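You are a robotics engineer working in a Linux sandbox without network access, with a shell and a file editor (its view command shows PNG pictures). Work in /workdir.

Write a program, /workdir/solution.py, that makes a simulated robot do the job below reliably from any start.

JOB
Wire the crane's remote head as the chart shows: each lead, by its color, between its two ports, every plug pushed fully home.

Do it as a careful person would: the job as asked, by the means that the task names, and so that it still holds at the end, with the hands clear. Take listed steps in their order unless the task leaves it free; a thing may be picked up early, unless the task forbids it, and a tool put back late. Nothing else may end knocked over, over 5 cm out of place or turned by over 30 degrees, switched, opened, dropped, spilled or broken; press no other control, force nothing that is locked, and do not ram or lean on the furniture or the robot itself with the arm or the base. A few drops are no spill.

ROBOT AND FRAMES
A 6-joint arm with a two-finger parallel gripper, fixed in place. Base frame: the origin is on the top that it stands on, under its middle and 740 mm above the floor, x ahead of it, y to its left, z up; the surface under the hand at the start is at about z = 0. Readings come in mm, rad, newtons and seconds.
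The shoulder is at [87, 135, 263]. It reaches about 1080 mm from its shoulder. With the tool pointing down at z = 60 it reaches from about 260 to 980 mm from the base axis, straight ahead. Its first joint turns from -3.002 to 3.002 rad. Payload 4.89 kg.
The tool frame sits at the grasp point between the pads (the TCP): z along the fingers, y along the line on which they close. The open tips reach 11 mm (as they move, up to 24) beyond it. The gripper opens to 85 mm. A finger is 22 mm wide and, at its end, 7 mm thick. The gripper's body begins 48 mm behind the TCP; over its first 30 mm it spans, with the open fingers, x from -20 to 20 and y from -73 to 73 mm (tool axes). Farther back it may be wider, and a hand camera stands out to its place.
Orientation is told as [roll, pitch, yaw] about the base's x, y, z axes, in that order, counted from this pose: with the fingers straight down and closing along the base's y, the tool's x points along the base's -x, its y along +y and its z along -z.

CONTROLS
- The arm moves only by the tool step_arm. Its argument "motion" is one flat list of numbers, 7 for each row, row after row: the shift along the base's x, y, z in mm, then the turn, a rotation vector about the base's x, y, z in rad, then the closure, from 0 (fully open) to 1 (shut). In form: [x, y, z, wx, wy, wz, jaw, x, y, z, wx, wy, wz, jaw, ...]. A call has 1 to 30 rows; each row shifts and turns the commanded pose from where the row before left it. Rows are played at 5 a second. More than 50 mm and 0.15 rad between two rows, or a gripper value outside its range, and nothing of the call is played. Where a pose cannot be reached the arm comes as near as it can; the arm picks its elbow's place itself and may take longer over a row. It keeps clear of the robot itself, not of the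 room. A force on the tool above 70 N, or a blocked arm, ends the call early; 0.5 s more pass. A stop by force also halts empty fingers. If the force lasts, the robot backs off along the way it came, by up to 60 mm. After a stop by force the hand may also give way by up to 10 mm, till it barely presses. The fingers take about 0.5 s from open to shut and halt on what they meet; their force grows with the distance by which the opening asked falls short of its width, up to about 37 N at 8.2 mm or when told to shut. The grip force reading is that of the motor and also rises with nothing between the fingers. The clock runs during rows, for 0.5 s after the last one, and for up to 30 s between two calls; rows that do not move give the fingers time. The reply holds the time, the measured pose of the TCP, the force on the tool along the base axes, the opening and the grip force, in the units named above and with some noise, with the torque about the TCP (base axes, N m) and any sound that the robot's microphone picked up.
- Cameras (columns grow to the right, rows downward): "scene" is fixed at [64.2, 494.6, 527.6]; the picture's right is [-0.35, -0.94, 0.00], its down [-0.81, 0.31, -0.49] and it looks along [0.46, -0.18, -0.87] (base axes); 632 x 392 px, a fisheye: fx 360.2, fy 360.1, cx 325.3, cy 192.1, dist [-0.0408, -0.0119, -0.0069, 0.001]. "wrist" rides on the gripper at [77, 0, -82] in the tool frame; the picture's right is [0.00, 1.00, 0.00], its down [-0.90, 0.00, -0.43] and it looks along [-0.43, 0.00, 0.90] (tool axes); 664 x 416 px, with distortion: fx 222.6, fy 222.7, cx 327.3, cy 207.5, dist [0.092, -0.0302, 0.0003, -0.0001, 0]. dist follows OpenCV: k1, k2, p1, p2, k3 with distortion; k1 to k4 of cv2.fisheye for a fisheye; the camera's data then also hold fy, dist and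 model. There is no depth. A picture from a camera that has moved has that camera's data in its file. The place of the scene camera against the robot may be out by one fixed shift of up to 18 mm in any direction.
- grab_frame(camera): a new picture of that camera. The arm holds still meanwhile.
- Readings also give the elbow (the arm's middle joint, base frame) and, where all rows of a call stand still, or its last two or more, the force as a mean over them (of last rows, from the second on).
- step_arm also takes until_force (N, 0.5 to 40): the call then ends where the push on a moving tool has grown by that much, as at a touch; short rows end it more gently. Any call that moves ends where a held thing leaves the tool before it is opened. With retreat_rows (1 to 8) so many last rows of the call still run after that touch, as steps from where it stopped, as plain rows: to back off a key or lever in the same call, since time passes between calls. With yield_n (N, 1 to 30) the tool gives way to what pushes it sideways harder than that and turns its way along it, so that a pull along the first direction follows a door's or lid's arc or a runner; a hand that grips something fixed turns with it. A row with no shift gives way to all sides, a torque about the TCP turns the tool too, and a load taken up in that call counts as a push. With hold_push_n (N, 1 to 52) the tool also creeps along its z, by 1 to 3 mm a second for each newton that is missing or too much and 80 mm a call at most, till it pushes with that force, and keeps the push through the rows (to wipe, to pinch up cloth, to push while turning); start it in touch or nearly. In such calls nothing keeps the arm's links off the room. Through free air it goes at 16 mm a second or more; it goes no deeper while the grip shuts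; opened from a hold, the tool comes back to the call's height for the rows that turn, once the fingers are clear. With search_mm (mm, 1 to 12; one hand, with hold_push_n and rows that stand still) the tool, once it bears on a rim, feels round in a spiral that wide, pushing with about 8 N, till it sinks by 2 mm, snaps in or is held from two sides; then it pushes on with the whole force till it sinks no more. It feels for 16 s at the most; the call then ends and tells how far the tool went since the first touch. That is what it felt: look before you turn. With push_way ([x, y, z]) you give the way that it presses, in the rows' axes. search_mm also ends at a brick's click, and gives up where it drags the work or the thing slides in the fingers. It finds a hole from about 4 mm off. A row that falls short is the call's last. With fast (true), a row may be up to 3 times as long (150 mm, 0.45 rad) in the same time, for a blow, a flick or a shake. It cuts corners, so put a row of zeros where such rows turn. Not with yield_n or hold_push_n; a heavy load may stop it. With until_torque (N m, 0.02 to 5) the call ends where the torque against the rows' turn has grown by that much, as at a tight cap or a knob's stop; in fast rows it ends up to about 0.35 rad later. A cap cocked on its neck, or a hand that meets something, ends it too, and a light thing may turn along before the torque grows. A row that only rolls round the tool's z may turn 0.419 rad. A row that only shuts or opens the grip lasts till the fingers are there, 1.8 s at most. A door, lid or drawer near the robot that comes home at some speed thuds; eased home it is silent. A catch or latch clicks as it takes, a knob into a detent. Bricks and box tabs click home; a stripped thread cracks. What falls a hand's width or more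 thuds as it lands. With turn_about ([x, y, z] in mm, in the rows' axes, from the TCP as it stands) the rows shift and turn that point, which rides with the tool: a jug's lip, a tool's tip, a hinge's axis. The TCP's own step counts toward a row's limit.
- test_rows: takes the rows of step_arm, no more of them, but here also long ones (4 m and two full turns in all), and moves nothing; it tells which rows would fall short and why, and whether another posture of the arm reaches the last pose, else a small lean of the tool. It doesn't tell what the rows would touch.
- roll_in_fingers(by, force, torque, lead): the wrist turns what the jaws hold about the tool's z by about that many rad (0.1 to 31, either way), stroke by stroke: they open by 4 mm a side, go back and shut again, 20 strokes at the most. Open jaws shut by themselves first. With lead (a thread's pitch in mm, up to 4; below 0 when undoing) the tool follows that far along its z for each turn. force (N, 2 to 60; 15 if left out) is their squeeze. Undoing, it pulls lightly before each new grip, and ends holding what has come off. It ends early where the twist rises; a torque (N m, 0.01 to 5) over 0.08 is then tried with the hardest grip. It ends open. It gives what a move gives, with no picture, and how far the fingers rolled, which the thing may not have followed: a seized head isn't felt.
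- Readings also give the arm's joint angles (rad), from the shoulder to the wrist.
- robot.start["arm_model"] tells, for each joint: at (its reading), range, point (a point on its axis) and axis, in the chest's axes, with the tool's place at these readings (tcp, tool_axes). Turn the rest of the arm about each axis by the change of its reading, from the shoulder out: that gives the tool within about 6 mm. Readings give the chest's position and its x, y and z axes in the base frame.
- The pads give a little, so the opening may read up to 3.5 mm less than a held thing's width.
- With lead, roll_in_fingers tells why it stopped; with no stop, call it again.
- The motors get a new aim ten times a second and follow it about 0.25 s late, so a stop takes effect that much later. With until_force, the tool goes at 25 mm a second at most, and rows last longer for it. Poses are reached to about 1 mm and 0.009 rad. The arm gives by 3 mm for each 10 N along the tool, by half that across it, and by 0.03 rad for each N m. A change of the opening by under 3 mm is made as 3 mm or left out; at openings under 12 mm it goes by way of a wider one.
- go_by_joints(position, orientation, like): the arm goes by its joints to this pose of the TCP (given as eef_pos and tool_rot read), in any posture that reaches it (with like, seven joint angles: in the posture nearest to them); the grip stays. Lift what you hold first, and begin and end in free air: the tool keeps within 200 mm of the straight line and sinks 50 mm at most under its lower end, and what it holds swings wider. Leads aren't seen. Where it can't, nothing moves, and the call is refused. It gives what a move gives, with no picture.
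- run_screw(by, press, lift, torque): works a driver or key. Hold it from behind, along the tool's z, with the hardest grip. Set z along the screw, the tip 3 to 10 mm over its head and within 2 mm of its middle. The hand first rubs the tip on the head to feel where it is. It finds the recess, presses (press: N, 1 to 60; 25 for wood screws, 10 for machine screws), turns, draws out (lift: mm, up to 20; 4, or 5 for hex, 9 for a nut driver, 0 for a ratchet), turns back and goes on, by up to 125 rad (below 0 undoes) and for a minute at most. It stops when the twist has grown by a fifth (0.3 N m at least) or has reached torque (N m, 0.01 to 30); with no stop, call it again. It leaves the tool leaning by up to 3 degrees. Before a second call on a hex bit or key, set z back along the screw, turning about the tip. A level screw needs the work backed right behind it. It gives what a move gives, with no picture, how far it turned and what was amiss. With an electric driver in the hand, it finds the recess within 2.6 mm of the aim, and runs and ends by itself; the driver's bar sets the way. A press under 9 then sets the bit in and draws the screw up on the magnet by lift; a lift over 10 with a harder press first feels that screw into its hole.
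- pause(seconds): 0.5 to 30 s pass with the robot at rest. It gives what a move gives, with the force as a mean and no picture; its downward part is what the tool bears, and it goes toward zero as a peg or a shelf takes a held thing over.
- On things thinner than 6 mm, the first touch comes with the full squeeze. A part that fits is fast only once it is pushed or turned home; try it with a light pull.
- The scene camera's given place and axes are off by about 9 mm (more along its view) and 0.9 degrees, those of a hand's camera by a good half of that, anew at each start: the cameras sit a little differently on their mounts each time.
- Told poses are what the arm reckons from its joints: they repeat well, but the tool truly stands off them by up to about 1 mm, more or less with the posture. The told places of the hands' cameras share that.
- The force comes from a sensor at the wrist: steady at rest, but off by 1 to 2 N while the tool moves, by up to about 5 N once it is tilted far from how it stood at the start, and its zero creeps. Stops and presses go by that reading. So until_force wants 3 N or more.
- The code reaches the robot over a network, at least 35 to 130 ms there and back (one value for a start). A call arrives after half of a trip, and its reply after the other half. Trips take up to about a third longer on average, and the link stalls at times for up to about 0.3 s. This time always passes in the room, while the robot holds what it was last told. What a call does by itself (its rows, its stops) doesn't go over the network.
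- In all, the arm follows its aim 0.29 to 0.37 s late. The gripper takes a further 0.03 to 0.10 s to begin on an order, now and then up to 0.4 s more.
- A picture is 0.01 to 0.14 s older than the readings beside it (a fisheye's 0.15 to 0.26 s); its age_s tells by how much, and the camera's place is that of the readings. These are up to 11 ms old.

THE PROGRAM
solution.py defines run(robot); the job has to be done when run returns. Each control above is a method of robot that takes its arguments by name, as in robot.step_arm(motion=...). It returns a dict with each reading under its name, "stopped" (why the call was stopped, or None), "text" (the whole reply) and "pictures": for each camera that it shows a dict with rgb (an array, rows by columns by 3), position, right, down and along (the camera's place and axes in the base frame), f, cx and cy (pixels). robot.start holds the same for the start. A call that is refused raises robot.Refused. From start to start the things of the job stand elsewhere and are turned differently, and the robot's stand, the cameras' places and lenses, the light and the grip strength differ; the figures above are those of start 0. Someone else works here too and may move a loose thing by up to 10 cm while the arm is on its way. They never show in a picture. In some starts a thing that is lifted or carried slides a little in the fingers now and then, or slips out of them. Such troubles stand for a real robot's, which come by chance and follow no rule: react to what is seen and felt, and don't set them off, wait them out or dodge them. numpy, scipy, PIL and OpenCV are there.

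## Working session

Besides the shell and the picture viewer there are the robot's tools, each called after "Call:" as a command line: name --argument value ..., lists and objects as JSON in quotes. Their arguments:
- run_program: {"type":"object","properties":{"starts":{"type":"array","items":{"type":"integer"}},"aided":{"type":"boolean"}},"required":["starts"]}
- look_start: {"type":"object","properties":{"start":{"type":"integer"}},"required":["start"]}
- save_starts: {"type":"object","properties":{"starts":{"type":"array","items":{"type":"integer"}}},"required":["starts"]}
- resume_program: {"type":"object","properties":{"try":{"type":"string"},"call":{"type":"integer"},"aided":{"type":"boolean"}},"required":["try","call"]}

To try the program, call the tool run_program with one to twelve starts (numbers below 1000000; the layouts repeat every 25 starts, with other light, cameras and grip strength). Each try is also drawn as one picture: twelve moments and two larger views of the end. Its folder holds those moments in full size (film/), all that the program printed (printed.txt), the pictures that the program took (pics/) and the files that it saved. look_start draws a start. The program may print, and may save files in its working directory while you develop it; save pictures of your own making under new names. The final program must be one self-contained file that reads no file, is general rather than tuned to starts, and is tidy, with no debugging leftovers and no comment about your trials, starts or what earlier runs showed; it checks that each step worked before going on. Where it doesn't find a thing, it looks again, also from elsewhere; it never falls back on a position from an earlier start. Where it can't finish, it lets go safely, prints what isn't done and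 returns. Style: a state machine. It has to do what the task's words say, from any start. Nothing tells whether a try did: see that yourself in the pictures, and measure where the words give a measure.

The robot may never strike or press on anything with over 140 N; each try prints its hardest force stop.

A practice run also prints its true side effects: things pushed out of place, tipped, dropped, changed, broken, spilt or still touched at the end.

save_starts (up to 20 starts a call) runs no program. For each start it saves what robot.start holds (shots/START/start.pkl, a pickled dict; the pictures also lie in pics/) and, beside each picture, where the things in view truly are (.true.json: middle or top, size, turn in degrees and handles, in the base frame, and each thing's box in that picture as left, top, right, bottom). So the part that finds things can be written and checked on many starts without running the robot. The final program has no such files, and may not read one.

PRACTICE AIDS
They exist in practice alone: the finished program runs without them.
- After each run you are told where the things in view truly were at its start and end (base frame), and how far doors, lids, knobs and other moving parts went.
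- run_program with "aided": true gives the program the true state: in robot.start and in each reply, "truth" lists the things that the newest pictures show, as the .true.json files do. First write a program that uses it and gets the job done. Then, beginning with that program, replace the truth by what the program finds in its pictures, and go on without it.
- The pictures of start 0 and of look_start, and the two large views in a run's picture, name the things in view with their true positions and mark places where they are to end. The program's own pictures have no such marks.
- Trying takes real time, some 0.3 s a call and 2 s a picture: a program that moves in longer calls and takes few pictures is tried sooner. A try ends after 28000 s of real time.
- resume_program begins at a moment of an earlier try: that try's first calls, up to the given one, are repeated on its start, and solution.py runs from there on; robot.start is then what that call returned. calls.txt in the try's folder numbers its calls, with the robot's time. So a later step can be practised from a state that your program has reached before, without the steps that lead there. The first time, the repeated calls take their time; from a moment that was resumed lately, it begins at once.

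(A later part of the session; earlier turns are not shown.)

```bash
cd /workdir; ls; ls dev tmp; wc -l dev/*.py; cat dev/p1_base.py dev/p2_arm.py
```

```text
dev
pics
runs
shots
solution.py
start0
tmp
dev:
__pycache__
drive.py
lib.py
p1_base.py
p2_arm.py
p3_rig.py
p4_ports.py
p5_plugs.py
p6_hand.py
p7_job.py
xa.py
xb.py

tmp:
a1.py
a2.py
a3.py
a4.py
a5.py
a6.py
a7.py
a8.py
a9.py
b1.py
b2.py
b3.py
b4.py
b5.py
b6.py
b7.py
c1.py
c2.py
c3.py
c4.py
cal.pkl
cal0.npy
cam.py
g.png
g2.png
grid.py
lg.py
m0.png
m1.png
m2.png
m3.png
m4.png
mont.py
mont2.py
pm.py
sol_drive.py
t1.py
t2.py
t3.py
t4.py
t5.py
v.py
   68 dev/drive.py
   70 dev/lib.py
  108 dev/p1_base.py
  121 dev/p2_arm.py
   64 dev/p3_rig.py
  105 dev/p4_ports.py
  231 dev/p5_plugs.py
  110 dev/p6_hand.py
  421 dev/p7_job.py
   33 dev/xa.py
   47 dev/xb.py
 1378 total
"""Wires the crane's remote head: four leads, eight plugs, each pushed home in its port.

Lengths are in mm and angles in rad. The rig frame has its origin on the table under the middle
of the controller's front, u along the row of devices toward the battery, v out of the fronts.
"""
from collections import Counter
from dataclasses import dataclass, replace
from enum import Enum, auto
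from functools import cache
from itertools import product

import cv2
import numpy as np
from scipy.optimize import least_squares
from scipy.spatial.transform import Rotation

UP = np.array([0.0, 0.0, 1.0])
TOOL_DOWN = np.diag([-1.0, 1.0, -1.0])
FULL_OPENING = 85.0
CAMERA_PLACE = np.array([77.0, 0.0, -82.0])
CAMERA_AXES = np.array([[0.0, -0.9026, -0.4305], [1.0, 0.0, 0.0], [0.0, -0.4305, 0.9026]])


def wrap(angle):
    return (angle + np.pi) % (2 * np.pi) - np.pi


def heading(angle):
    return np.array([np.cos(angle), np.sin(angle), 0.0])


def turned(yaw, lean=0.0, roll=0.0):
    """Axes whose x points along yaw, raised by lean, and rolled about itself."""
    return Rotation.from_euler("ZYX", [yaw, -lean, roll]).as_matrix()


def ramp(value, low, high):
    return np.clip((value - low) / (high - low), 0.0, 1.0)


def finger_reach(opening):
    """How far the fingertips stand beyond the TCP."""
    return np.interp(opening, [0, 20, 40, 60, 75, 85], [24.0, 23.9, 22.6, 19.5, 15.2, 11.0])


# ---------------------------------------------------------------- camera


class View:
    """A wrist picture with the camera's pose, reckoned from the tool and the mount's error."""

    def __init__(self, picture, tcp, opening, mount):
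        self.rgb = picture["rgb"]
        self.tcp = np.array(tcp, float)
        self.opening = opening
        self.mount = mount
        told = np.array([picture["right"], picture["down"], picture["along"]]).T
        self.tool = Rotation.from_matrix(told @ CAMERA_AXES.T).as_matrix()
        self.focal = np.array([picture["f"], picture["fy"]])
        self.middle = np.array([picture["cx"], picture["cy"]])
        self.dist = np.array(picture["dist"], float)

    @property
    def place(self):
        return self.tcp + self.tool @ (CAMERA_PLACE + self.mount[:3])

    @property
    def camera_axes(self):
        return CAMERA_AXES @ cv2.Rodrigues(self.mount[3:])[0]

    def project_tool(self, points):
        """Pixels of points in the tool frame; those outside the lens's field go to (-99, -99)."""
        local = (points - CAMERA_PLACE - self.mount[:3]) @ self.camera_axes
        depth = np.maximum(local[..., 2], 1e-3)
        x, y = local[..., 0] / depth, local[..., 1] / depth
        square = x * x + y * y
        k1, k2, p1, p2, k3 = self.dist
        gain = 1 + square * (k1 + square * (k2 + square * k3))
        pixels = np.stack([x * gain + 2 * p1 * x * y + p2 * (square + 2 * x * x),
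                           y * gain + 2 * p2 * x * y + p1 * (square + 2 * y * y)], -1)
        return np.where((square < 3.0)[..., None], pixels * self.focal + self.middle, -99.0)

    def project(self, points):
        return self.project_tool((points - self.tcp) @ self.tool)

    def rays(self, pixels):
        """Directions in the base frame of a grid of pixels."""
        lens = np.array([[self.focal[0], 0, self.middle[0]], [0, self.focal[1], self.middle[1]], [0, 0, 1]])
        flat = cv2.undistortPoints(np.float64(pixels).reshape(-1, 1, 2), lens, self.dist).reshape(pixels.shape)
        return np.concatenate([flat, np.ones_like(flat[..., :1])], -1) @ (self.tool @ self.camera_axes).T

    def clear(self):
        """1 where the picture shows the room, 0 where the gripper may be in the way."""
        mask = np.ones(self.rgb.shape[:2], np.float32)
        outline = np.array([[-5, -6], [22, -6], [38, 10], [66, 48], [104, 56], [170, 84], [340, 165], [340, 250],
                            [self.opening / 2.5 - 14, 250], [-6, 55]])
        for side in (-1, 1):
            tip = self.project_tool(np.array([11, side * self.opening / 2, finger_reach(self.opening)]))
            cv2.fillPoly(mask, [np.int32(tip + outline * [side, 1])], 0)
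        mask[-40:] = 0
        return mask


def sample(image, pixels, border=0.0):
    """The image's values at a row or a grid of pixels, interpolated."""
    grid = np.float32(pixels).reshape(-1, pixels.shape[-2], 2)
    values = cv2.remap(image, grid, None, cv2.INTER_LINEAR, borderValue=(border,) * 3)
    return values.reshape(pixels.shape[:-1] + image.shape[2:])


# ---------------------------------------------------------------- arm


class Arm:
    """Moves the tool by place and (yaw, lean, roll), with the yaw counted without wrapping."""

    def __init__(self, robot):
        self.robot = robot
        self.reading = robot.start
        self.mount = np.zeros(6)
        self.closure = 1 - self.opening / FULL_OPENING
        self.aim = self.place
        self.aim_axes = self.axes
        self.angles = self.measured_angles()

    @property
    def place(self):
        return np.array(self.reading["eef_pos"], float)

    @property
    def axes(self):
        return Rotation.from_euler("xyz", self.reading["tool_rot"]).as_matrix()

    @property
    def opening(self):
        return self.reading["grip_width"]

    @property
    def force(self):
        return np.array(self.reading["contact_force"], float)

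    def measured_angles(self):
        first, *_, last = self.reading["joint angles"]
        yaw, dip, roll = Rotation.from_matrix(self.axes).as_euler("ZYX")
        return np.array([first - last + wrap(yaw - first + last), -dip, roll])

    @staticmethod
    def free_yaw(place):
        """The yaw at which the last joint is in the middle of its range, with the tool at place."""
        x, y = place[0] - 60, place[1]
        return np.arctan2(y, x) - np.arcsin(min(1.0, 134 / np.hypot(x, y)))

    @staticmethod
    def yaw_near(yaw, place):
        middle = Arm.free_yaw(place)
        return middle + wrap(yaw - middle)

    def motion(self, rows):
        return np.c_[rows, np.full(len(rows), np.clip(self.closure, 0, 1))].ravel().tolist()

    def play(self, rows, **options):
        """Plays rows of shift and turn, and keeps track of the commanded pose; False if they were cut short."""
        rows = np.array(rows, float).reshape(-1, 6)
        self.reading = self.robot.step_arm(motion=self.motion(rows), **options)
        begin = self.aim
        for row in rows:
            self.aim = self.aim + row[:3]
            self.aim_axes = Rotation.from_rotvec(row[3:]).as_matrix() @ self.aim_axes
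        stopped = self.reading["stopped"] or "out of reach" * self.tells("out of reach")
        way = self.aim - begin
        if "row's line" in stopped and way.any():
            self.aim = begin + way * np.dot(self.place - begin, way) / np.dot(way, way)
        lag = self.place - self.aim
        twist = Rotation.from_matrix(self.axes @ self.aim_axes.T).as_rotvec()
        share = 0.0
        if way.any() and np.linalg.norm(self.force) < 3:
            share = 0.25 if np.linalg.norm(lag) < 4 else 1.0
        if stopped and ("row's line" not in stopped or np.linalg.norm(lag) > 3 or rows[:, 3:].any()):
            share = 1.0
        self.aim = self.aim + share * lag
        self.aim_axes = Rotation.from_rotvec(share * twist).as_matrix() @ self.aim_axes
        return not stopped

    def tells(self, words):
        return words in self.reading["text"]

    @staticmethod
    def waypoints(start, goal, step, turn):
        """Poses (place and angles in one row) that lead evenly from start to goal."""
        way = goal - start
        count = int(max(np.linalg.norm(way[:3]) / step, np.abs(way[3:]).sum() / turn)) + 1
        return np.linspace(start, goal, count + 1)[1:]

    def rows_through(self, poses, most_turn):
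        rows, at, axes = [], self.aim, self.aim_axes
        for pose in poses:
            spin = Rotation.from_matrix(turned(*pose[3:]) @ axes.T).as_rotvec()
            spin *= min(1.0, most_turn / max(np.linalg.norm(spin), 1e-9))
            rows.append(np.r_[pose[:3] - at, spin])
            at, axes = pose[:3], Rotation.from_rotvec(spin).as_matrix() @ axes
        return rows

    def reaches(self, *poses):
        """Whether the arm could go through these pairs of place and angles."""
        stops = [np.r_[self.aim, self.angles]] + [np.concatenate(pose) for pose in poses]
        poses = np.concatenate([self.waypoints(start, goal, 400, 0.7) for start, goal in zip(stops, stops[1:])])
        return "fall short" not in self.robot.test_rows(motion=self.motion(self.rows_through(poses, 1.0)))["text"]

    def move(self, place, angles=None, step=40.0, turn=0.13, **options):
        """Goes straight to a pose; False if the move was cut short."""
        angles = self.angles if angles is None else np.pad(np.float64(angles), (0, 3 - len(angles)))
        poses = self.waypoints(np.r_[self.aim, self.angles], np.r_[place, angles], step, turn)
        for done in range(0, len(poses), 28):
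            if not self.play(self.rows_through(poses[done:done + 28], 0.149) + [np.zeros(6)], **options):
                self.angles = self.measured_angles()
                return False
        self.angles = angles
        return True

    def shift(self, offset, **options):
        return self.move(self.aim + offset, **options)

    def set_opening(self, opening):
        self.closure = 1 - opening / FULL_OPENING
        self.play(np.zeros((2, 6)))

    def look(self):
        picture = self.robot.grab_frame(camera="wrist")["pictures"]["wrist"]
        return View(picture, self.place, self.opening, self.mount)
```

```bash
cd /workdir; cat dev/p7_job.py
```

```text
# ---------------------------------------------------------------- the job

LOOKOUTS = [[((520, 0, 520), 70, 0), ((520, 0, 520), 0, 10), ((520, 0, 520), -80, 25), ((450, -30, 520), -120, 25)],
            [((400, 300, 560), 60, 10), ((600, 150, 560), 0, 10), ((600, -200, 560), -30, 10), ((350, -400, 560), -90, 10)]]
ROW_VIEWS = [(70, 140, 140, 0, 50), (-110, 140, 140, 0, 50), (-290, 140, 140, 0, 50)]  # u, v, z, turn and lean
PORT_VIEWS = [(-270, 70, 110, -35, 45), (-230, 70, 110, 40, 45), (-200, 130, 120, 85, 5), (-110, 45, 125, 0, 10),
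              (-40, 130, 120, -85, 5), (10, 70, 110, -40, 45), (20, 70, 110, 35, 45)]
SEARCH_SPOTS = [(-290, 130), (-110, 150), (70, 130), (-200, 280), (0, 280), (-430, 130), (210, 130), (-400, 300), (160, 300)]
ORDER = ("red", "white", "green", "blue")
MOST_TRIES = 14
SURE_MATCH, LEAST_MATCH = 0.68, 0.5
CARRY_HEIGHT = 68.0


class State(Enum):
    FIND_DEVICES = auto()
    MEASURE_PORTS = auto()
    FIND_PLUG = auto()
    INSPECT = auto()
    GRASP = auto()
    MOVE_ASIDE = auto()
    ROLL_OVER = auto()
    CARRY = auto()
    INSERT = auto()
    PUT_BACK = auto()
    CHECK_PORT = auto()
    CHECK_ALL = auto()
    FINISH = auto()
    END = auto()


class Job:
    """The state machine: each state is the method of its name, which gives the next state."""

    def __init__(self, robot):
        self.arm = Arm(robot)
        self.rig = None
        self.seated = set()
        self.tries = Counter()
        self.last_seen = {}
        self.surveys, self.close_ups = [], []
        self.mistaken = []
        self.plug = self.port = self.in_way_of = self.chosen = self.held = self.aside = None

    def step(self, state):
        return getattr(self, state.name.lower())()

    # ---- getting about

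    @property
    def outward(self):
        return heading(self.rig.inward + np.pi)

    def travel(self, place, angles, **options):
        """Goes to a pose, by way of open air where the straight way comes near the devices."""
        arm, rig = self.arm, self.rig
        opening = max(arm.opening, FULL_OPENING * (1 - arm.closure))
        ends = [np.r_[arm.aim, arm.angles], np.r_[place, np.pad(angles, (0, 3 - len(angles)))]]
        room = min(8, *(clearance(rig, end[:3], end[3:], opening) - 0.5 for end in ends))
        for distance in (0, 60, 100, 140, 190, 260):
            vias = [end + np.r_[max(0, distance - rig.local(end[:3])[1]) * self.outward, 0, 0, 0] for end in ends]
            way = [ends[0], *vias, ends[1]]
            poses = np.concatenate([np.linspace(one, other, 12) for one, other in zip(way, way[1:])])
            if all(clearance(rig, pose[:3], pose[3:], opening) > room for pose in poses):
                break
        return all(arm.move(goal[:3], goal[3:], **options) for before, goal in zip(way, way[1:])
                   if np.abs(goal - before).max() > 1e-6)

    def survey_from(self, eye, yaw, lean):
        """Takes a picture from as near that place as the hand can safely go."""
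        angles = (self.arm.yaw_near(yaw, eye) if abs(yaw - self.arm.free_yaw(eye)) > WRIST_RANGE else yaw, lean)
        place = eye - turned(*angles) @ TOOL_DOWN @ CAMERA_PLACE
        self.arm.closure = 0.0
        while clearance(self.rig, place, angles, FULL_OPENING) < 10:
            place = place + 3 * self.outward + 3 * UP * (place[2] < DEVICE_TOP + 25)
        self.travel(place, angles)
        return Survey(self.arm.look(), self.rig)

    def survey_over(self, u, v, height):
        eye = self.rig.point(u, v, height)
        return self.survey_from(eye, self.arm.yaw_near(self.rig.inward + np.pi, eye), np.radians(-15))

    def rise(self, height=90.0):
        self.arm.shift(max(0.0, height - self.arm.place[2]) * UP, step=20)

    # ---- the devices

    def find_devices(self):
        arm = self.arm
        self.tries["devices"] += 1
        if self.tries["devices"] > 4:
            self.rig = None
            return State.FINISH
        self.rise(520)
        views = []
        for place, yaw, lean in LOOKOUTS[1 - self.tries["devices"] % 2]:
            arm.move(place, np.radians([yaw, lean]))
            views.append(arm.look())
        rig, score = find_rig(views)
        if score < 0.35:
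            return State.FIND_DEVICES
        views = []
        for place in (rig.point(-160, 220, 500), rig.point(20, 220, 330)):
            arm.move(place, (arm.yaw_near(rig.inward, place), np.radians(20)))
            views.append(arm.look())
        self.rig, score = find_rig(views)
        return State.MEASURE_PORTS if score > 0.35 else State.FIND_DEVICES

    def measure_ports(self):
        arm, views = self.arm, []
        for poses, margins in ((ROW_VIEWS, (40, 12)), (PORT_VIEWS, (10, 4))):
            for u, v, z, turn, lean in poses:
                place = self.rig.point(u, v, z)
                arm.move(place, (arm.yaw_near(self.rig.inward, place) + np.radians(turn), np.radians(lean)))
                views.append(arm.look())
            for margin in margins:
                self.rig, seen = fit_rig(views, self.rig, arm.mount, margin)
            if len(set(seen)) < 5:
                arm.mount[:] = 0
                arm.shift(100 * self.outward)
                return State.FIND_DEVICES
        return State.FIND_PLUG

    def is_seated(self, port, survey):
        expected = seated_plug(self.rig, port)
        found = refine(expected, [survey], (3, 3, 0, 0.05, 0))
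        return found.match > LEAST_MATCH and np.linalg.norm(found.centre - expected.centre) < 4

    def looks_seated(self, port):
        """Looks down along the front at the port, from one side and, if need be, from the other."""
        side = 70 * np.sign(-110 - port.u)
        return any(self.is_seated(port, self.survey_over(port.u + offset, 25, 200)) for offset in (side, -side))

    def check_port(self):
        self.rise(110)
        if self.looks_seated(self.port):
            self.seated.add(self.port)
        return State.FIND_PLUG

    def check_all(self):
        surveys = [self.survey_over(u, 25, 200) for u in (-320, -130, 90)]
        loose = {port for port in self.seated
                 if not any(self.is_seated(port, survey) for survey in best_surveys(seated_plug(self.rig, port), surveys, 1))
                 and not self.looks_seated(port)}
        self.seated -= loose
        return State.FIND_PLUG if loose else State.FINISH

    # ---- finding a plug

    def open_ports(self, colour):
        return [port for port in PORTS if port.colour == colour and port not in self.seated]

    def loose_plugs(self, colour, least=SURE_MATCH):
        return [plug for plug in find_plugs(colour, self.surveys, self.rig) if plug.match > least
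                and all(other.colour != colour or np.linalg.norm(plug.centre - other.centre) > 10 for other in self.mistaken)
                ][:len(self.open_ports(colour))]

    def search(self, colour):
        """Looks from more and more places, until the lead's loose plugs are all found."""
        ports = self.open_ports(colour)
        near = self.last_seen.get(colour, (ports[0].u, 150))
        spots = sorted(SEARCH_SPOTS, key=lambda spot: np.hypot(*np.subtract(spot, near)))
        for u, v in [(near[0], max(near[1], 90))] + spots:
            if len(plugs := self.loose_plugs(colour)) == len(ports):
                return plugs
            self.surveys.append(self.survey_over(u, v, 260))
        return self.loose_plugs(colour, LEAST_MATCH)

    def choose_lead(self, colours):
        """The lead whose loop would cover the fewest plugs of other leads, and those plugs."""
        self.surveys = [self.survey_over(u, v, 260) for u, v in
                        sorted(SEARCH_SPOTS[:3], key=lambda spot: abs(spot[0] - self.rig.local(self.arm.place)[0]))]
        plugs = [plug for colour in colours for plug in self.loose_plugs(colour)]
        self.last_seen.update((plug.colour, self.rig.local(plug.centre)[:2]) for plug in plugs)
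        in_way = {colour: [plug for plug in plugs if plug.colour != colour and in_loop(self.rig, colour, plug.centre)]
                  for colour in colours}
        return min(in_way.items(), key=lambda item: len(item[1]))

    def find_plug(self):
        colours = [colour for colour in ORDER if self.open_ports(colour) and self.tries[colour] < MOST_TRIES]
        if not colours:
            return State.CHECK_ALL
        self.surveys, self.in_way_of = [], None
        begun = [colour for colour in colours if len(self.open_ports(colour)) == 1 or self.tries[colour]]
        colour, in_way = (begun[0], []) if begun or len(colours) == 1 and (begun := colours) else self.choose_lead(colours)
        if in_way and self.tries["clearing"] < MOST_TRIES / 2:
            self.tries["clearing"] += 1
            self.plug, self.in_way_of = max(in_way, key=lambda plug: self.rig.local(plug.centre)[1]), colour
            return State.INSPECT
        self.tries[colour] += 1
        plugs = self.search(colour)
        if not plugs:
            self.tries[colour] += 3
            self.mistaken = []
            return State.FIND_PLUG
        self.plug, *others = sorted(plugs, key=lambda plug: self.rig.local(plug.centre)[1])
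        on_right = others and (others[0].centre - self.plug.centre) @ self.plug.axes[:, 1] > 0
        self.port = self.open_ports(colour)[-1 if on_right else 0]
        self.last_seen[colour] = self.rig.local(self.plug.centre)[:2]
        if others:
            self.last_seen[colour] = self.rig.local(others[0].centre)[:2]
        return State.INSPECT

    # ---- taking a plug

    def swing(self):
        """The turn that points the plug at its port and leaves the lead as a plain loop."""
        mates = [port for port in self.seated if port.colour == self.port.colour]
        bias = sum(np.sign(self.port.u - mate.u) for mate in mates) * np.radians(60)
        return wrap(self.rig.inward - self.plug.yaw + bias) - bias

    def best_grasp(self, options, surveys, then):
        """The best grasp that the arm can make and follow by the poses then(grasp), and by how much it fouls."""
        options, barred = sorted(options, key=lambda option: option[1]), []
        while True:
            cost, best, fouling = np.inf, None, np.inf
            for grasp, drawback in options:
                if (drawback < cost and tuple(grasp.angles) not in barred
                        and clearance(self.rig, grasp.place, grasp.angles, grasp.opening, self.seated) > 2.5
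                        and all(clearance(self.rig, *pose, grasp.plug.section[0]) > -1 for pose in then(grasp))):
                    fouls = grasp.fouling(surveys)
                    if drawback + max(0, fouls - 60) < cost:
                        cost, best, fouling = drawback + max(0, fouls - 60), grasp, fouls
            if not best or self.arm.reaches((best.place + 55 * UP, best.angles), (best.place, best.angles), *then(best)):
                return best, fouling
            barred.append(tuple(best.angles))

    def way_to_port(self, grasp):
        hold = (grasp.plug.centre - grasp.place) @ turned(*grasp.angles), grasp.angles
        return [self.holding_pose(hold, 70, CARRY_HEIGHT), self.holding_pose(hold, 0)]

    def inspect(self):
        """Looks at the plug from both sides and plans the grasp: to plug it in or else to move it aside."""
        plug, yaw = self.plug, self.arm.yaw_near(self.plug.yaw, self.plug.centre)
        options = []
        if not self.in_way_of:
            options = list(plugging_grasps(plug, self.swing(), seated_plug(self.rig, self.port).centre))
        yaw = options[0][0].yaw if options else yaw
        self.close_ups = [self.survey_from(plug.centre + turned(yaw) @ [-10, side, 160], yaw, np.radians(-8))
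                          for side in (65, -65)]
        found = plug_at(plug.colour, plug.centre, self.close_ups)
        if not found or found.match < LEAST_MATCH + 0.05:
            self.mistaken.append(plug)
            return State.FIND_PLUG
        self.plug, self.aside, fouling = found.flat(), None, np.inf
        if options:
            options = plugging_grasps(self.plug, self.swing(), seated_plug(self.rig, self.port).centre)
            self.chosen, fouling = self.best_grasp(options, self.close_ups, self.way_to_port)
        if fouling > 250:
            self.chosen, _ = self.best_grasp(moving_grasps(self.plug), self.close_ups, lambda grasp: [])
            self.aside = self.chosen and self.clear_spot(self.chosen)
        return State.GRASP if self.chosen else State.FIND_PLUG

    def clear_spot(self, grasp):
        """A place near the plug with room for the fingers and the hand, and in no lead's way."""
        plug, rig = grasp.plug, self.rig
        area = np.stack(np.meshgrid(np.arange(-18, 31, 3), np.arange(-30, 31, 3), [-4]), -1).reshape(-1, 3) @ plug.axes.T
        anchors = [seated_plug(rig, port).centre for port in self.seated if port.colour == plug.colour]
        loops = {port.colour for port in self.seated if port.colour != plug.colour} | {self.in_way_of} - {None}

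        def drawback(way):
            spot = plug.centre + way
            v = rig.local(spot)[1]
            return (3 * covered(spot + area, self.surveys + self.close_ups).sum()
                    + np.linalg.norm(way) - 0.4 * way @ plug.axes[:, 0]
                    + 10 * max(0, 90 - v) + 2 * max(0, v - 260)
                    + sum(10 * max(0, np.linalg.norm(spot - anchor) - 240) for anchor in anchors)
                    + sum(300 * in_loop(rig, colour, spot - 20 * self.outward) for colour in loops)
                    + 1000 * (clearance(rig, grasp.place + way, grasp.angles, grasp.opening, self.seated) < 5))

        return plug.centre + min((distance * heading(turn) for distance in (30, 45, 60, 80, 100, 125, 150, 180)
                                  for turn in np.arange(20) * np.pi / 10), key=drawback)

    def grasp(self):
        arm, grasp = self.arm, self.chosen
        arm.closure = 1 - grasp.opening / FULL_OPENING
        self.travel(grasp.place + 60 * UP, grasp.angles)
        arm.move(grasp.place + 25 * UP, step=15, until_force=6)
        survey = Survey(arm.look(), self.rig)
        plug = refine(grasp.plug, [survey], (2, 2, 0, 0.05, 0))
        if plug.match < LEAST_MATCH or np.linalg.norm(plug.centre - grasp.plug.centre) > 5:
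            self.rise()
            return State.FIND_PLUG
        self.plug = plug = refine(grasp.plug, self.close_ups + [survey], (2, 2, 0, 0.05, 0))
        self.chosen = grasp = replace(grasp, plug=plug, yaw=grasp.yaw + wrap(plug.yaw - grasp.plug.yaw))
        arm.move(grasp.place + 14 * UP, grasp.angles)
        arm.move(grasp.place, step=3, until_force=6)
        arm.set_opening(0)
        width, height = BODIES[plug.colour]
        self.held = (plug.centre - arm.place) @ arm.axes * [1, 0, 1], arm.measured_angles()
        if self.aside is not None:
            if arm.opening > 3:
                return State.MOVE_ASIDE
        elif arm.place[2] < grasp.place[2] + 4 and height - 1 < arm.opening < width + 1.5:
            return State.CARRY if arm.opening >= (width + height) / 2 or width == height else State.ROLL_OVER
        return self.let_go()

    def let_go(self):
        self.last_seen[self.plug.colour] = self.rig.local(self.arm.place)[:2]
        self.arm.set_opening(self.chosen.opening)
        self.rise(110)
        return State.FIND_PLUG

    def move_aside(self):
        arm = self.arm
        way = (self.aside - self.plug.centre) * [1, 1, 0]
        arm.shift(18 * UP + 3 * self.outward, step=6)
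        arm.shift(way, step=10, until_force=8)
        arm.shift(-17.5 * UP, step=3, until_force=6)
        return self.let_go()

    def roll_over(self, side=1):
        """Tips the held plug over its long edge, by a quarter turn."""
        arm, grasp = self.arm, self.chosen
        width = arm.opening
        arm.shift(25 * UP, step=8)
        angles = (grasp.yaw, grasp.lean, side * np.radians(52))
        axes = turned(*angles)
        tip = np.r_[grasp.tip[:2], 1.0 + np.abs(axes[2, :2]) @ [FINGER_WIDTH / 2, width / 2 + FINGER_THICKNESS]]
        place = tip + finger_reach(width) * axes[:, 2]
        arm.move(place + 12 * UP, angles, turn=0.1)
        arm.move(place, step=3, until_force=6)
        arm.closure = 1 - (width + 8) / FULL_OPENING
        arm.shift(4 * side * axes[:, 1])
        arm.shift(35 * axes[:, 2], step=5)
        self.rise(110)
        arm.move(arm.aim, (grasp.yaw, grasp.lean))
        return State.FIND_PLUG

    # ---- plugging in

    def holds(self):
        return abs(self.arm.opening - BODIES[self.port.colour][0]) < 2.5

    def holding_pose(self, hold, gap, height=PORT_HEIGHT):
        """The hand's pose that brings a plug, held so, before its port, gap short of home."""
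        offset, (yaw, lean, _) = hold
        centre = seated_plug(self.rig, self.port, gap).centre + (height - PORT_HEIGHT) * UP
        yaw += self.swing()
        angles = (yaw + wrap(2 * (self.rig.inward - yaw)) / 2, lean, 0.0)
        return centre - turned(*angles) @ offset, angles

    def held_centre(self):
        return self.arm.place + self.arm.axes @ self.held[0]

    def gap(self):
        """How far the held plug is from home."""
        return self.rig.local(self.held_centre())[1] - BODY_LENGTH / 2

    def carry(self):
        arm = self.arm
        arm.shift((CARRY_HEIGHT - self.plug.centre[2]) * UP, step=15)
        if self.holds() and self.travel(*self.holding_pose(self.held, 70, CARRY_HEIGHT), step=20) and self.holds():
            arm.look()
            arm.move(*self.holding_pose(self.held, NOSES[self.port.colour][0] + 14, PORT_HEIGHT + 14), step=15)
            if self.holds():
                return State.INSERT
        return State.PUT_BACK

    def push_home(self, rest):
        """Pushes on in short steps till the plug has snapped in and is home; False if it is stopped before."""
        arm, snapped = self.arm, False
        for _ in range(14):
            before = self.gap()
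            arm.play([np.r_[-2.5 * self.outward, 0, 0, 0], np.zeros(6), np.zeros(6)])
            snapped |= arm.tells("snap")
            push = (arm.force - rest) @ self.outward
            on_rim = before - self.gap() < 0.55 and self.at_rim()
            if push > 32 or push > 9 and (snapped or on_rim) or self.gap() < -5:
                break
        return snapped

    def at_rim(self):
        return self.gap() > NOSES[self.port.colour][0] - 2.8

    def insert(self):
        arm, gap = self.arm, NOSES[self.port.colour][0] + 4
        arm.move(*self.holding_pose(self.held, gap), step=10)
        arm.shift(seated_plug(self.rig, self.port, gap).centre - self.held_centre())
        if self.port.colour == "white":
            arm.set_opening(BODIES["white"][0] - 5)
        rest = arm.force
        home = self.push_home(rest)
        if not home and self.at_rim():
            arm.move(arm.place + self.outward)
            arm.play(np.zeros((3, 6)), hold_push_n=10, search_mm=5, push_way=(-self.outward).tolist())
            arm.aim = arm.place
            home = arm.tells("snap") or self.push_home(rest)
        if not home:
            arm.move(arm.place + 25 * self.outward, step=6)
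            return State.PUT_BACK
        arm.shift(self.outward * ((arm.force - rest) @ self.outward - 3) / 2.7)
        arm.set_opening(BODIES[self.port.colour][0] + 14)
        return State.CHECK_PORT

    def put_back(self):
        """Lays what the fingers still hold back where it was taken."""
        arm, grasp = self.arm, self.chosen
        if arm.opening > 2:
            arm.closure = 1.0
            self.rise(grasp.place[2] + CARRY_HEIGHT - 7)
            self.travel(grasp.place + (CARRY_HEIGHT - 7) * UP, grasp.angles, step=20)
            arm.move(grasp.place + UP, step=5, until_force=6)
        return self.let_go()

    def finish(self):
        self.arm.set_opening(FULL_OPENING)
        if self.rig:
            u, v, z = self.rig.local(self.arm.place)
            self.arm.move(self.rig.point(u, max(v, 180), max(z, 220)), (self.arm.angles[0], 0.0))
        missing = [f"{port.colour} plug in {port}" for port in PORTS if port not in self.seated]
        print("Not done: " + ", ".join(missing) if missing else "All eight plugs are home.")
        return State.END


def run(robot):
    job, state = Job(robot), State.FIND_DEVICES
    while state is not State.END:
        state = job.step(state)
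```

```bash
cd /workdir; cat dev/p6_hand.py dev/drive.py dev/lib.py
```

```text
# ---------------------------------------------------------------- the hand among the things

FIXTURES = [(-110, 330, 0, DEVICE_TOP), (-220, 80, -28, 190), (-390, 80, -70, 190), (0, 25, -62, 140),
            (-120, 320, -140, 380)]  # the row, lens, screen, joystick and chart: u, half width, front v, top
WRIST_RANGE = 2.85
FINGER_WIDTH, FINGER_THICKNESS = 22.0, 7.5
HOLDS = [(False, 0, 0), (False, 20, 15), (True, -33, 20), (True, -18, 30)]  # camera ahead of the plug, lean, drawback


@cache
def hand_hull(opening):
    """Points on the outside of the hand and its camera, with x ahead and z up the tool."""
    tip, gap = -finger_reach(opening), opening / 2
    knuckle = np.interp(opening, [0, 40, 85], [63, 68, 74])
    outline = np.array([[11, gap + 7.5, tip], [11, gap + 10, tip + 20], [20, gap + 31, tip + 42],
                        [20, knuckle, 66], [20, knuckle, 90]])
    edge = np.concatenate([np.linspace(low, high, 6) for low, high in zip(outline, outline[1:])])
    fingers = [edge * [x, y, 1] for x in (-1, 0, 1) for y in (-1, 1)]
    body = [radius * heading(turn) + height * UP for turn in np.arange(12) * np.pi / 6
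            for radius, height in ((42, 70), (42, 150), (55, 160), (55, 250))]
    camera = prism(-105, -55, 50, 40) + 97 * UP
    return np.concatenate(fingers + [body, camera])


def clearance(rig, place, angles, opening, seated=()):
    """The hand's least distance from the devices and from the plugs seated in them."""
    u, v, z = rig.local(place + hand_hull(round(opening)) @ turned(*angles).T).T
    boxes = FIXTURES + [(port.u, 11, 48, PORT_HEIGHT + 8) for port in seated]
    middle, half, front, top = np.array(boxes).T[..., None]
    return np.maximum.reduce([abs(u - middle) - half, v - front, z - top]).min()


def clutter(points, surveys):
    """How surely something lies at each point: it is free if any view shows bare table behind it."""
    return 1 - np.max([sample(survey.bare, survey.view.project(points)) for survey in surveys], 0)


def covered(points, surveys):
    """How surely something lies on the table at each point, or no view shows it."""
    shown, bare = np.moveaxis([[sample(layer, survey.view.project(points)) for layer in (survey.table, survey.bare)]
                               for survey in surveys], 1, 0)
    return np.maximum((shown - bare).max(0), 1 - shown.max(0))


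def in_loop(rig, colour, point):
    """Whether a point lies where the loop of that lead will come to lie."""
    one, other = (port.u for port in PORTS if port.colour == colour)
    u, v, _ = rig.local(point)
    return np.hypot((u - (one + other) / 2) / (abs(one - other) / 2 + 45), max(0, v - 60) / 165) < 1


def seated_plug(rig, port, gap=0.0):
    return Plug(port.colour, rig.point(port.u, BODY_LENGTH / 2 + gap, PORT_HEIGHT), rig.inward)


@dataclass(frozen=True, eq=False)
class Grasp:
    """A way to take a plug by its sides from above."""
    plug: Plug
    yaw: float  # of the hand, counted without wrapping
    lean: float
    roll: float
    back: float  # of the fingertips' middle, behind the body's
    lift: float  # of the fingertips' lowest edge, over the plug's underside
    opening: float

    @property
    def angles(self):
        return np.array([self.yaw, self.lean, self.roll])

    @property
    def tip(self):
        corner = np.abs(turned(*self.angles)[2, :2]) @ [FINGER_WIDTH / 2, self.opening / 2 + FINGER_THICKNESS]
        rise = self.lift + corner - self.plug.section[1] / 2
        return self.plug.centre - self.back * heading(self.plug.yaw) + rise * UP

    @property
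    def place(self):
        return self.tip + finger_reach(self.plug.section[0]) * turned(*self.angles)[:, 2]

    def fouling(self, surveys):
        """About how many cubic mm of other things the fingers would meet as they sink and close."""
        reach = np.arange(self.plug.section[0] / 2 + 3.5, self.opening / 2 + FINGER_THICKNESS + 2, 2)
        swept = np.stack(np.meshgrid(np.arange(-12, 13, 2), np.r_[-reach, reach], np.arange(1, 34, 2)), -1)
        points = self.tip + swept.reshape(-1, 3) @ turned(*self.angles).T
        return 8 * ramp(clutter(points, surveys), 0.35, 0.75).sum()


def plugging_grasps(plug, swing, port_place):
    """Grasps from which the wrist can swing the plug into its port, each with what speaks against it."""
    for reverse, lean, drawback in HOLDS:
        yaw = Arm.yaw_near(plug.yaw + swing + np.pi * reverse, port_place) - swing
        if abs(yaw - Arm.free_yaw(plug.centre)) > WRIST_RANGE:
            continue
        for back, lift, play in product((0, 4, -3, 8), (1.5, 5.5), (15, 9)):
            grasp = Grasp(plug, yaw, np.radians(lean), 0.0, 4 - abs(lean) / 9 + back, lift, plug.section[0] + play)
            yield grasp, drawback + 5 * abs(back) + 40 * (lift > 2) + 25 * (play < 12)


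def moving_grasps(plug):
    """Grasps that are good enough to move the plug aside, each with what speaks against it."""
    for half, lean, roll, back, lift, play in product((0.0, np.pi), (0, 25, -25), (0, -7, 7, -13, 13, -19, 19),
                                                      (2, -6, 10, -14, 18), (1.0, 5.5), (9, 15)):
        grasp = Grasp(plug, Arm.yaw_near(plug.yaw + half, plug.centre), *np.radians([lean, roll]), back, lift,
                      plug.section[0] + play)
        upper_pad = grasp.tip[2] + plug.section[0] / 2 * abs(np.sin(grasp.roll)) - 8 * abs(np.sin(grasp.lean))
        if abs(grasp.yaw - Arm.free_yaw(plug.centre)) < WRIST_RANGE and upper_pad < plug.centre[2] + 3.5:
            yield grasp, 3 * abs(roll) + 2 * abs(lean) + 5 * abs(back - 2) + 30 * (lift > 2) + 15 * (play < 12)
"""dev driver: runs the Job with logging against the truth"""
from dev.lib import *
import dev.lib as L, time, traceback
D=np.radians
def fmt(x,n=1): return '('+','.join(('%.'+str(n)+'f')%v for v in np.atleast_1d(x))+')'
class DevJob(Job):
    def __init__(s,r):
        super().__init__(r); s.r=r; r.mount=s.arm.mount; s.out=open('log.txt','w'); s.brief=[]
    def log(s,*a): print(*a,file=s.out,flush=True)
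    def near(s,col,pt):
        T=trueplugs(s.r.truth,col)
        return min(T,key=lambda q:np.linalg.norm(q.centre-pt)) if T else None
    def desc(s,p):
        t='%s %s hd%.0f m%.2f%s'%(p.colour,fmt(s.rig.local(p.centre),0),np.degrees(wrap(p.yaw-s.rig.inward)),p.match,' SIDE' if p.on_side else '')
        q=s.near(p.colour,p.centre)
        if q: t+=' err%s dy%.1f tp%.0f'%(fmt((p.centre-q.centre)@q.axes),np.degrees(wrap(p.yaw-q.yaw)),np.degrees(q.pitch))
        return t
    def is_seated(s,port,survey):
        e=seated_plug(s.rig,port); f=refine(e,[survey],(3,3,0,.05,0)); ok=super().is_seated(port,survey)
        q=s.near(port.colour,e.centre)
        s.log('   seated?',port,ok,'m%.2f'%f.match,fmt(s.rig.local(f.centre)-s.rig.local(e.centre)),'true',q and fmt(s.rig.local(q.centre)-s.rig.local(e.centre)))
        return ok
    def best_grasp(s,*o):
        g,f=super().best_grasp(*o)
        if g: s.log('   grasp lean%.0f roll%.0f back%.0f lift%.1f op%.0f swing%.0f foul%.0f clr%.0f'%(np.degrees(g.lean),np.degrees(g.roll),g.back,g.lift,g.opening,np.degrees(s.swing()) if not s.in_way_of else 0,f,clearance(s.rig,g.place,g.angles,g.opening,s.seated)))
        else: s.log('   no grasp')
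        return g,f
    def push_home(s,rest):
        a=s.arm; P=a.play; T=[]
        def play(rows,**k):
            o=P(rows,**k); F=(a.force-rest)@turned(s.rig.angle); T.append('%.1f:%.0f%s%s'%(s.gap(),F[1],'(%.0f,%.0f)'%(F[0],F[2]) if max(abs(F[0]),abs(F[2]))>4 else '','S' if 'snap' in a.reading['text'] else '')); return o
        a.play=play; o=super().push_home(rest); a.play=P; s.log('   push',' '.join(T),o)
        if not o: s.brief.append('rim')
        return o
    def step(s,state):
        s.r.tag=state.name; c0=s.r.calls; n0=len(s.r.meta); t0=time.process_time()
        nxt=super().step(state); n=state.name; x=''
        if n=='MEASURE_PORTS':
            x='%s %.2f %s'%(fmt(s.rig.origin),np.degrees(s.rig.angle),fmt(s.arm.mount*[1,1,1,1e3,1e3,1e3])); pickle.dump((s.rig.origin,s.rig.angle,s.arm.mount),open('cal.pkl','wb'))
        if n in('FIND_PLUG','INSPECT') and s.plug and nxt.name!='CHECK_ALL': x=s.desc(s.plug)+' -> %s'%(s.port if not s.in_way_of else 'out of '+s.in_way_of)
        if n=='MOVE_ASIDE': x='to '+fmt(s.rig.local(s.aside),0)
        if n=='GRASP': x='w%.1f'%s.arm.opening+(' held%s'%fmt(s.held[0]) if nxt.name=='CARRY' else '')
        if n=='CARRY' and nxt.name=='INSERT':
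            m=s.r.meta[-1]; q=s.near(s.port.colour,np.array(m['tcp']))
            if q:
                ax=turned(*s.holding_pose(s.held,0)[1]); e=(q.centre-m['tcp']-ax@s.held[0])@turned(s.rig.inward)
                x='inhand err%s pitch%.0f yaw%.0f'%(fmt(e),np.degrees(q.pitch),np.degrees(wrap(q.yaw-s.rig.inward)))
        s.log('[%d|%d] %s -> %s'%(c0,n0,n,nxt.name),x,'cpu%.1f'%(time.process_time()-t0))
        pickle.dump(getattr(s,'hist',[])+[dict(call=s.r.calls,next=nxt.name,seated=[PORTS.index(p) for p in s.seated])],open('hist.pkl','wb')); s.hist=pickle.load(open('hist.pkl','rb'))
        usual={'FIND_DEVICES':'MEASURE_PORTS','MEASURE_PORTS':'FIND_PLUG','FIND_PLUG':'INSPECT CHECK_ALL','INSPECT':'GRASP','GRASP':'CARRY','CARRY':'INSERT','INSERT':'CHECK_PORT','CHECK_ALL':'FINISH','FINISH':'END','PUT_BACK':'FIND_PLUG','MOVE_ASIDE':'FIND_PLUG','ROLL_OVER':'FIND_PLUG','CHECK_PORT':'FIND_PLUG'}
        if nxt.name not in usual.get(n,nxt.name): s.brief.append('%s>%s'%(n[:5],nxt.name[:4]))
        if n=='FIND_PLUG' and s.in_way_of: s.brief.append('clr')
        if n=='CHECK_PORT': s.brief.append(s.port.colour[0].upper()+('' if s.port in s.seated else '!'))
        return nxt
def drive(robot,resume=None,state='FIND_DEVICES',maxsteps=200,cls=DevJob):
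    r=Rec(robot); job=cls(r); state=State[state]; t0=time.time()
    if resume:
        d,call=resume; o,an,m=pickle.load(open('/workdir/runs/'+d+'/cal.pkl','rb')); job.arm.mount[:]=m; job.rig=Rig(o,an); pickle.dump((o,an,m),open('cal.pkl','wb')); r.calls=call
        if os.path.exists('/workdir/runs/'+d+'/hist.pkl'):
            h=[h for h in pickle.load(open('/workdir/runs/'+d+'/hist.pkl','rb')) if h['call']<=call]
            if h: job.seated={PORTS[i] for i in h[-1]['seated']}
    try:
        for _ in range(maxsteps):
            if state is State.END: break
            state=job.step(state)
    except Exception: traceback.print_exc(file=sys.stdout)
    print(' '.join(job.brief),'| calls',r.calls,'pics',len(r.meta),'t',r.last['time'])
    return job
import glob,os,pickle,sys
for _f in sorted(glob.glob('/workdir/dev/p[0-9]*.py')):
    exec(compile(open(_f).read(),_f,'exec'))
def oldviews(d):
    out=[]
    for f in sorted(glob.glob(f'{d}/e*.pkl'),key=lambda f:int(f.split('/e')[-1][:-4])):
        o=pickle.load(open(f,'rb'))
        if 'wrist' in o['pictures']:
            v=View(o['pictures']['wrist'],o['reading']['eef_pos'],o['reading']['grip_width'],np.zeros(6)); v.truth=o.get('truth'); out.append(v)
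    return out
def grid(ims,cols,name='/workdir/tmp/g.png'):
    ims=[np.uint8(np.clip(i if i.ndim==3 else np.dstack([i]*3),0,255)) for i in ims]
    h=max(i.shape[0] for i in ims); w=max(i.shape[1] for i in ims)
    ims=[np.pad(i,((0,h-i.shape[0]),(0,w-i.shape[1]),(0,0))) for i in ims]
    while len(ims)%cols: ims.append(ims[0]*0)
    cv2.imwrite(name,np.vstack([np.hstack(ims[i:i+cols]) for i in range(0,len(ims),cols)])[:,:,::-1])
def label(im,t,y=14):
    im=np.ascontiguousarray(np.uint8(np.clip(im if im.ndim==3 else np.dstack([im]*3),0,255))); cv2.putText(im,str(t),(3,y),0,0.45,(255,0,255),1); return im
class Rec:
    """dev wrapper: logs each picture's readings and truth"""
    def __init__(s,robot):
        s.r=robot; s.start=robot.start; s.Refused=robot.Refused; s.last=robot.start; s.meta=[]; s.tag=''; s.truth=robot.start.get('truth'); s.calls=0; s.mount=np.zeros(6); s.log=open('moves.txt','w')
    def step_arm(s,**k):
        o=s.r.step_arm(**k); s.last=o; s.calls+=1
        ex=[l for l in o['text'].split('\n') if l.startswith(('heard','the tool went','mean force','out of reach'))]
        print(s.calls,s.tag,'t',o['time'],len(k['motion'])//7,{a:b for a,b in k.items() if a!='motion'},o['eef_pos'],o['tool_rot'],'F',o['contact_force'],'w',o['grip_width'],o['grip_force'],'q7',o['joint angles'][-1],(o['stopped'] or '')[:90],ex,file=s.log,flush=True)
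        return o
    def __getattr__(s,n):
        f=getattr(s.r,n)
        def g(**k):
            s.calls+=1; o=f(**k); print(s.calls,n,o['text'][:150].replace('\n',' '),file=s.log,flush=True); return o
        return g
    def grab_frame(s,camera):
        o=s.r.grab_frame(camera=camera); s.calls+=1
        s.truth=o.get('truth')
        if camera=='wrist':
            s.meta.append(dict(tag=s.tag,tcp=s.last['eef_pos'],opening=s.last['grip_width'],truth=s.truth,call=s.calls,mount=np.array(s.mount)))
            pickle.dump(s.meta,open('meta.pkl','wb'))
            print(s.calls,'PIC',len(s.meta)-1,s.tag,file=s.log,flush=True)
        return o
import json
def rundirs(pat):
    return sorted(glob.glob('/workdir/runs/'+pat),key=lambda d:(int(d.split('/')[-1].split('_')[0]),int(''.join(c for c in d.split('start')[-1].split('_')[0] if c.isdigit()))))
def views(d,tag=None,mount=None,idx=None):
    meta=pickle.load(open(d+'/meta.pkl','rb')); fs=sorted(glob.glob(d+'/pics/*_wrist.png'),key=lambda f:int(f.split('/')[-1].split('_')[0]))[-len(meta):]
    out=[]
    for i,(m,f) in enumerate(zip(meta,fs)):
        if tag is not None and not m['tag'].startswith(tag): continue
        if idx is not None and i not in idx: continue
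        p=json.load(open(f[:-4]+'.json')); p['rgb']=cv2.imread(f)[:,:,::-1].copy()
        v=View(p,m['tcp'],m['opening'],m.get('mount',np.zeros(6)) if mount is None else mount); v.truth=m['truth']; v.tag=m['tag']; v.file=f; v.told=np.array(p['position']); v.i=i; out.append(v)
    return out
def showmaps(maps,table=None):
    im=np.zeros(maps['red'].shape+(3,))
    for c,k in (('red',(255,0,0)),('green',(0,220,0)),('blue',(40,70,255)),('white',(255,255,255))): im+=maps[c][...,None]*k
    if table is not None: im=im*(0.35+0.65*table[...,None])+(1-table[...,None])*[40,0,40]
    return im
def dataset():
    C=pickle.load(open('/workdir/tmp/cal.pkl','rb'))
    return [(d,Rig(o,a),m) for d,(o,a,m) in C.items() if not d.endswith('23')]
def trueplugs(truth,colour=None):
    out=[]
    for t in truth or []:
        if t['name'].endswith('plug') and (colour is None or t['name'].startswith(colour)):
            c=t['name'].split()[0]; y=np.radians(t['yaw']+90); p=np.radians(t['tilt']-90)
            out.append(Plug(c,np.array(t['centre'])-turned(y,p)[:,0]*NOSES[c][0]/2,y,p))
    return out
def drawplug(im,view,p,col=(255,0,255),k=1,off=(0,0)):
    for part in p.outlines():
        cv2.polylines(im,[np.int32(cv2.convexHull(np.float32((view.project(part)-off+.5)*k-.5))*16)],True,col,1,cv2.LINE_AA,4)
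```

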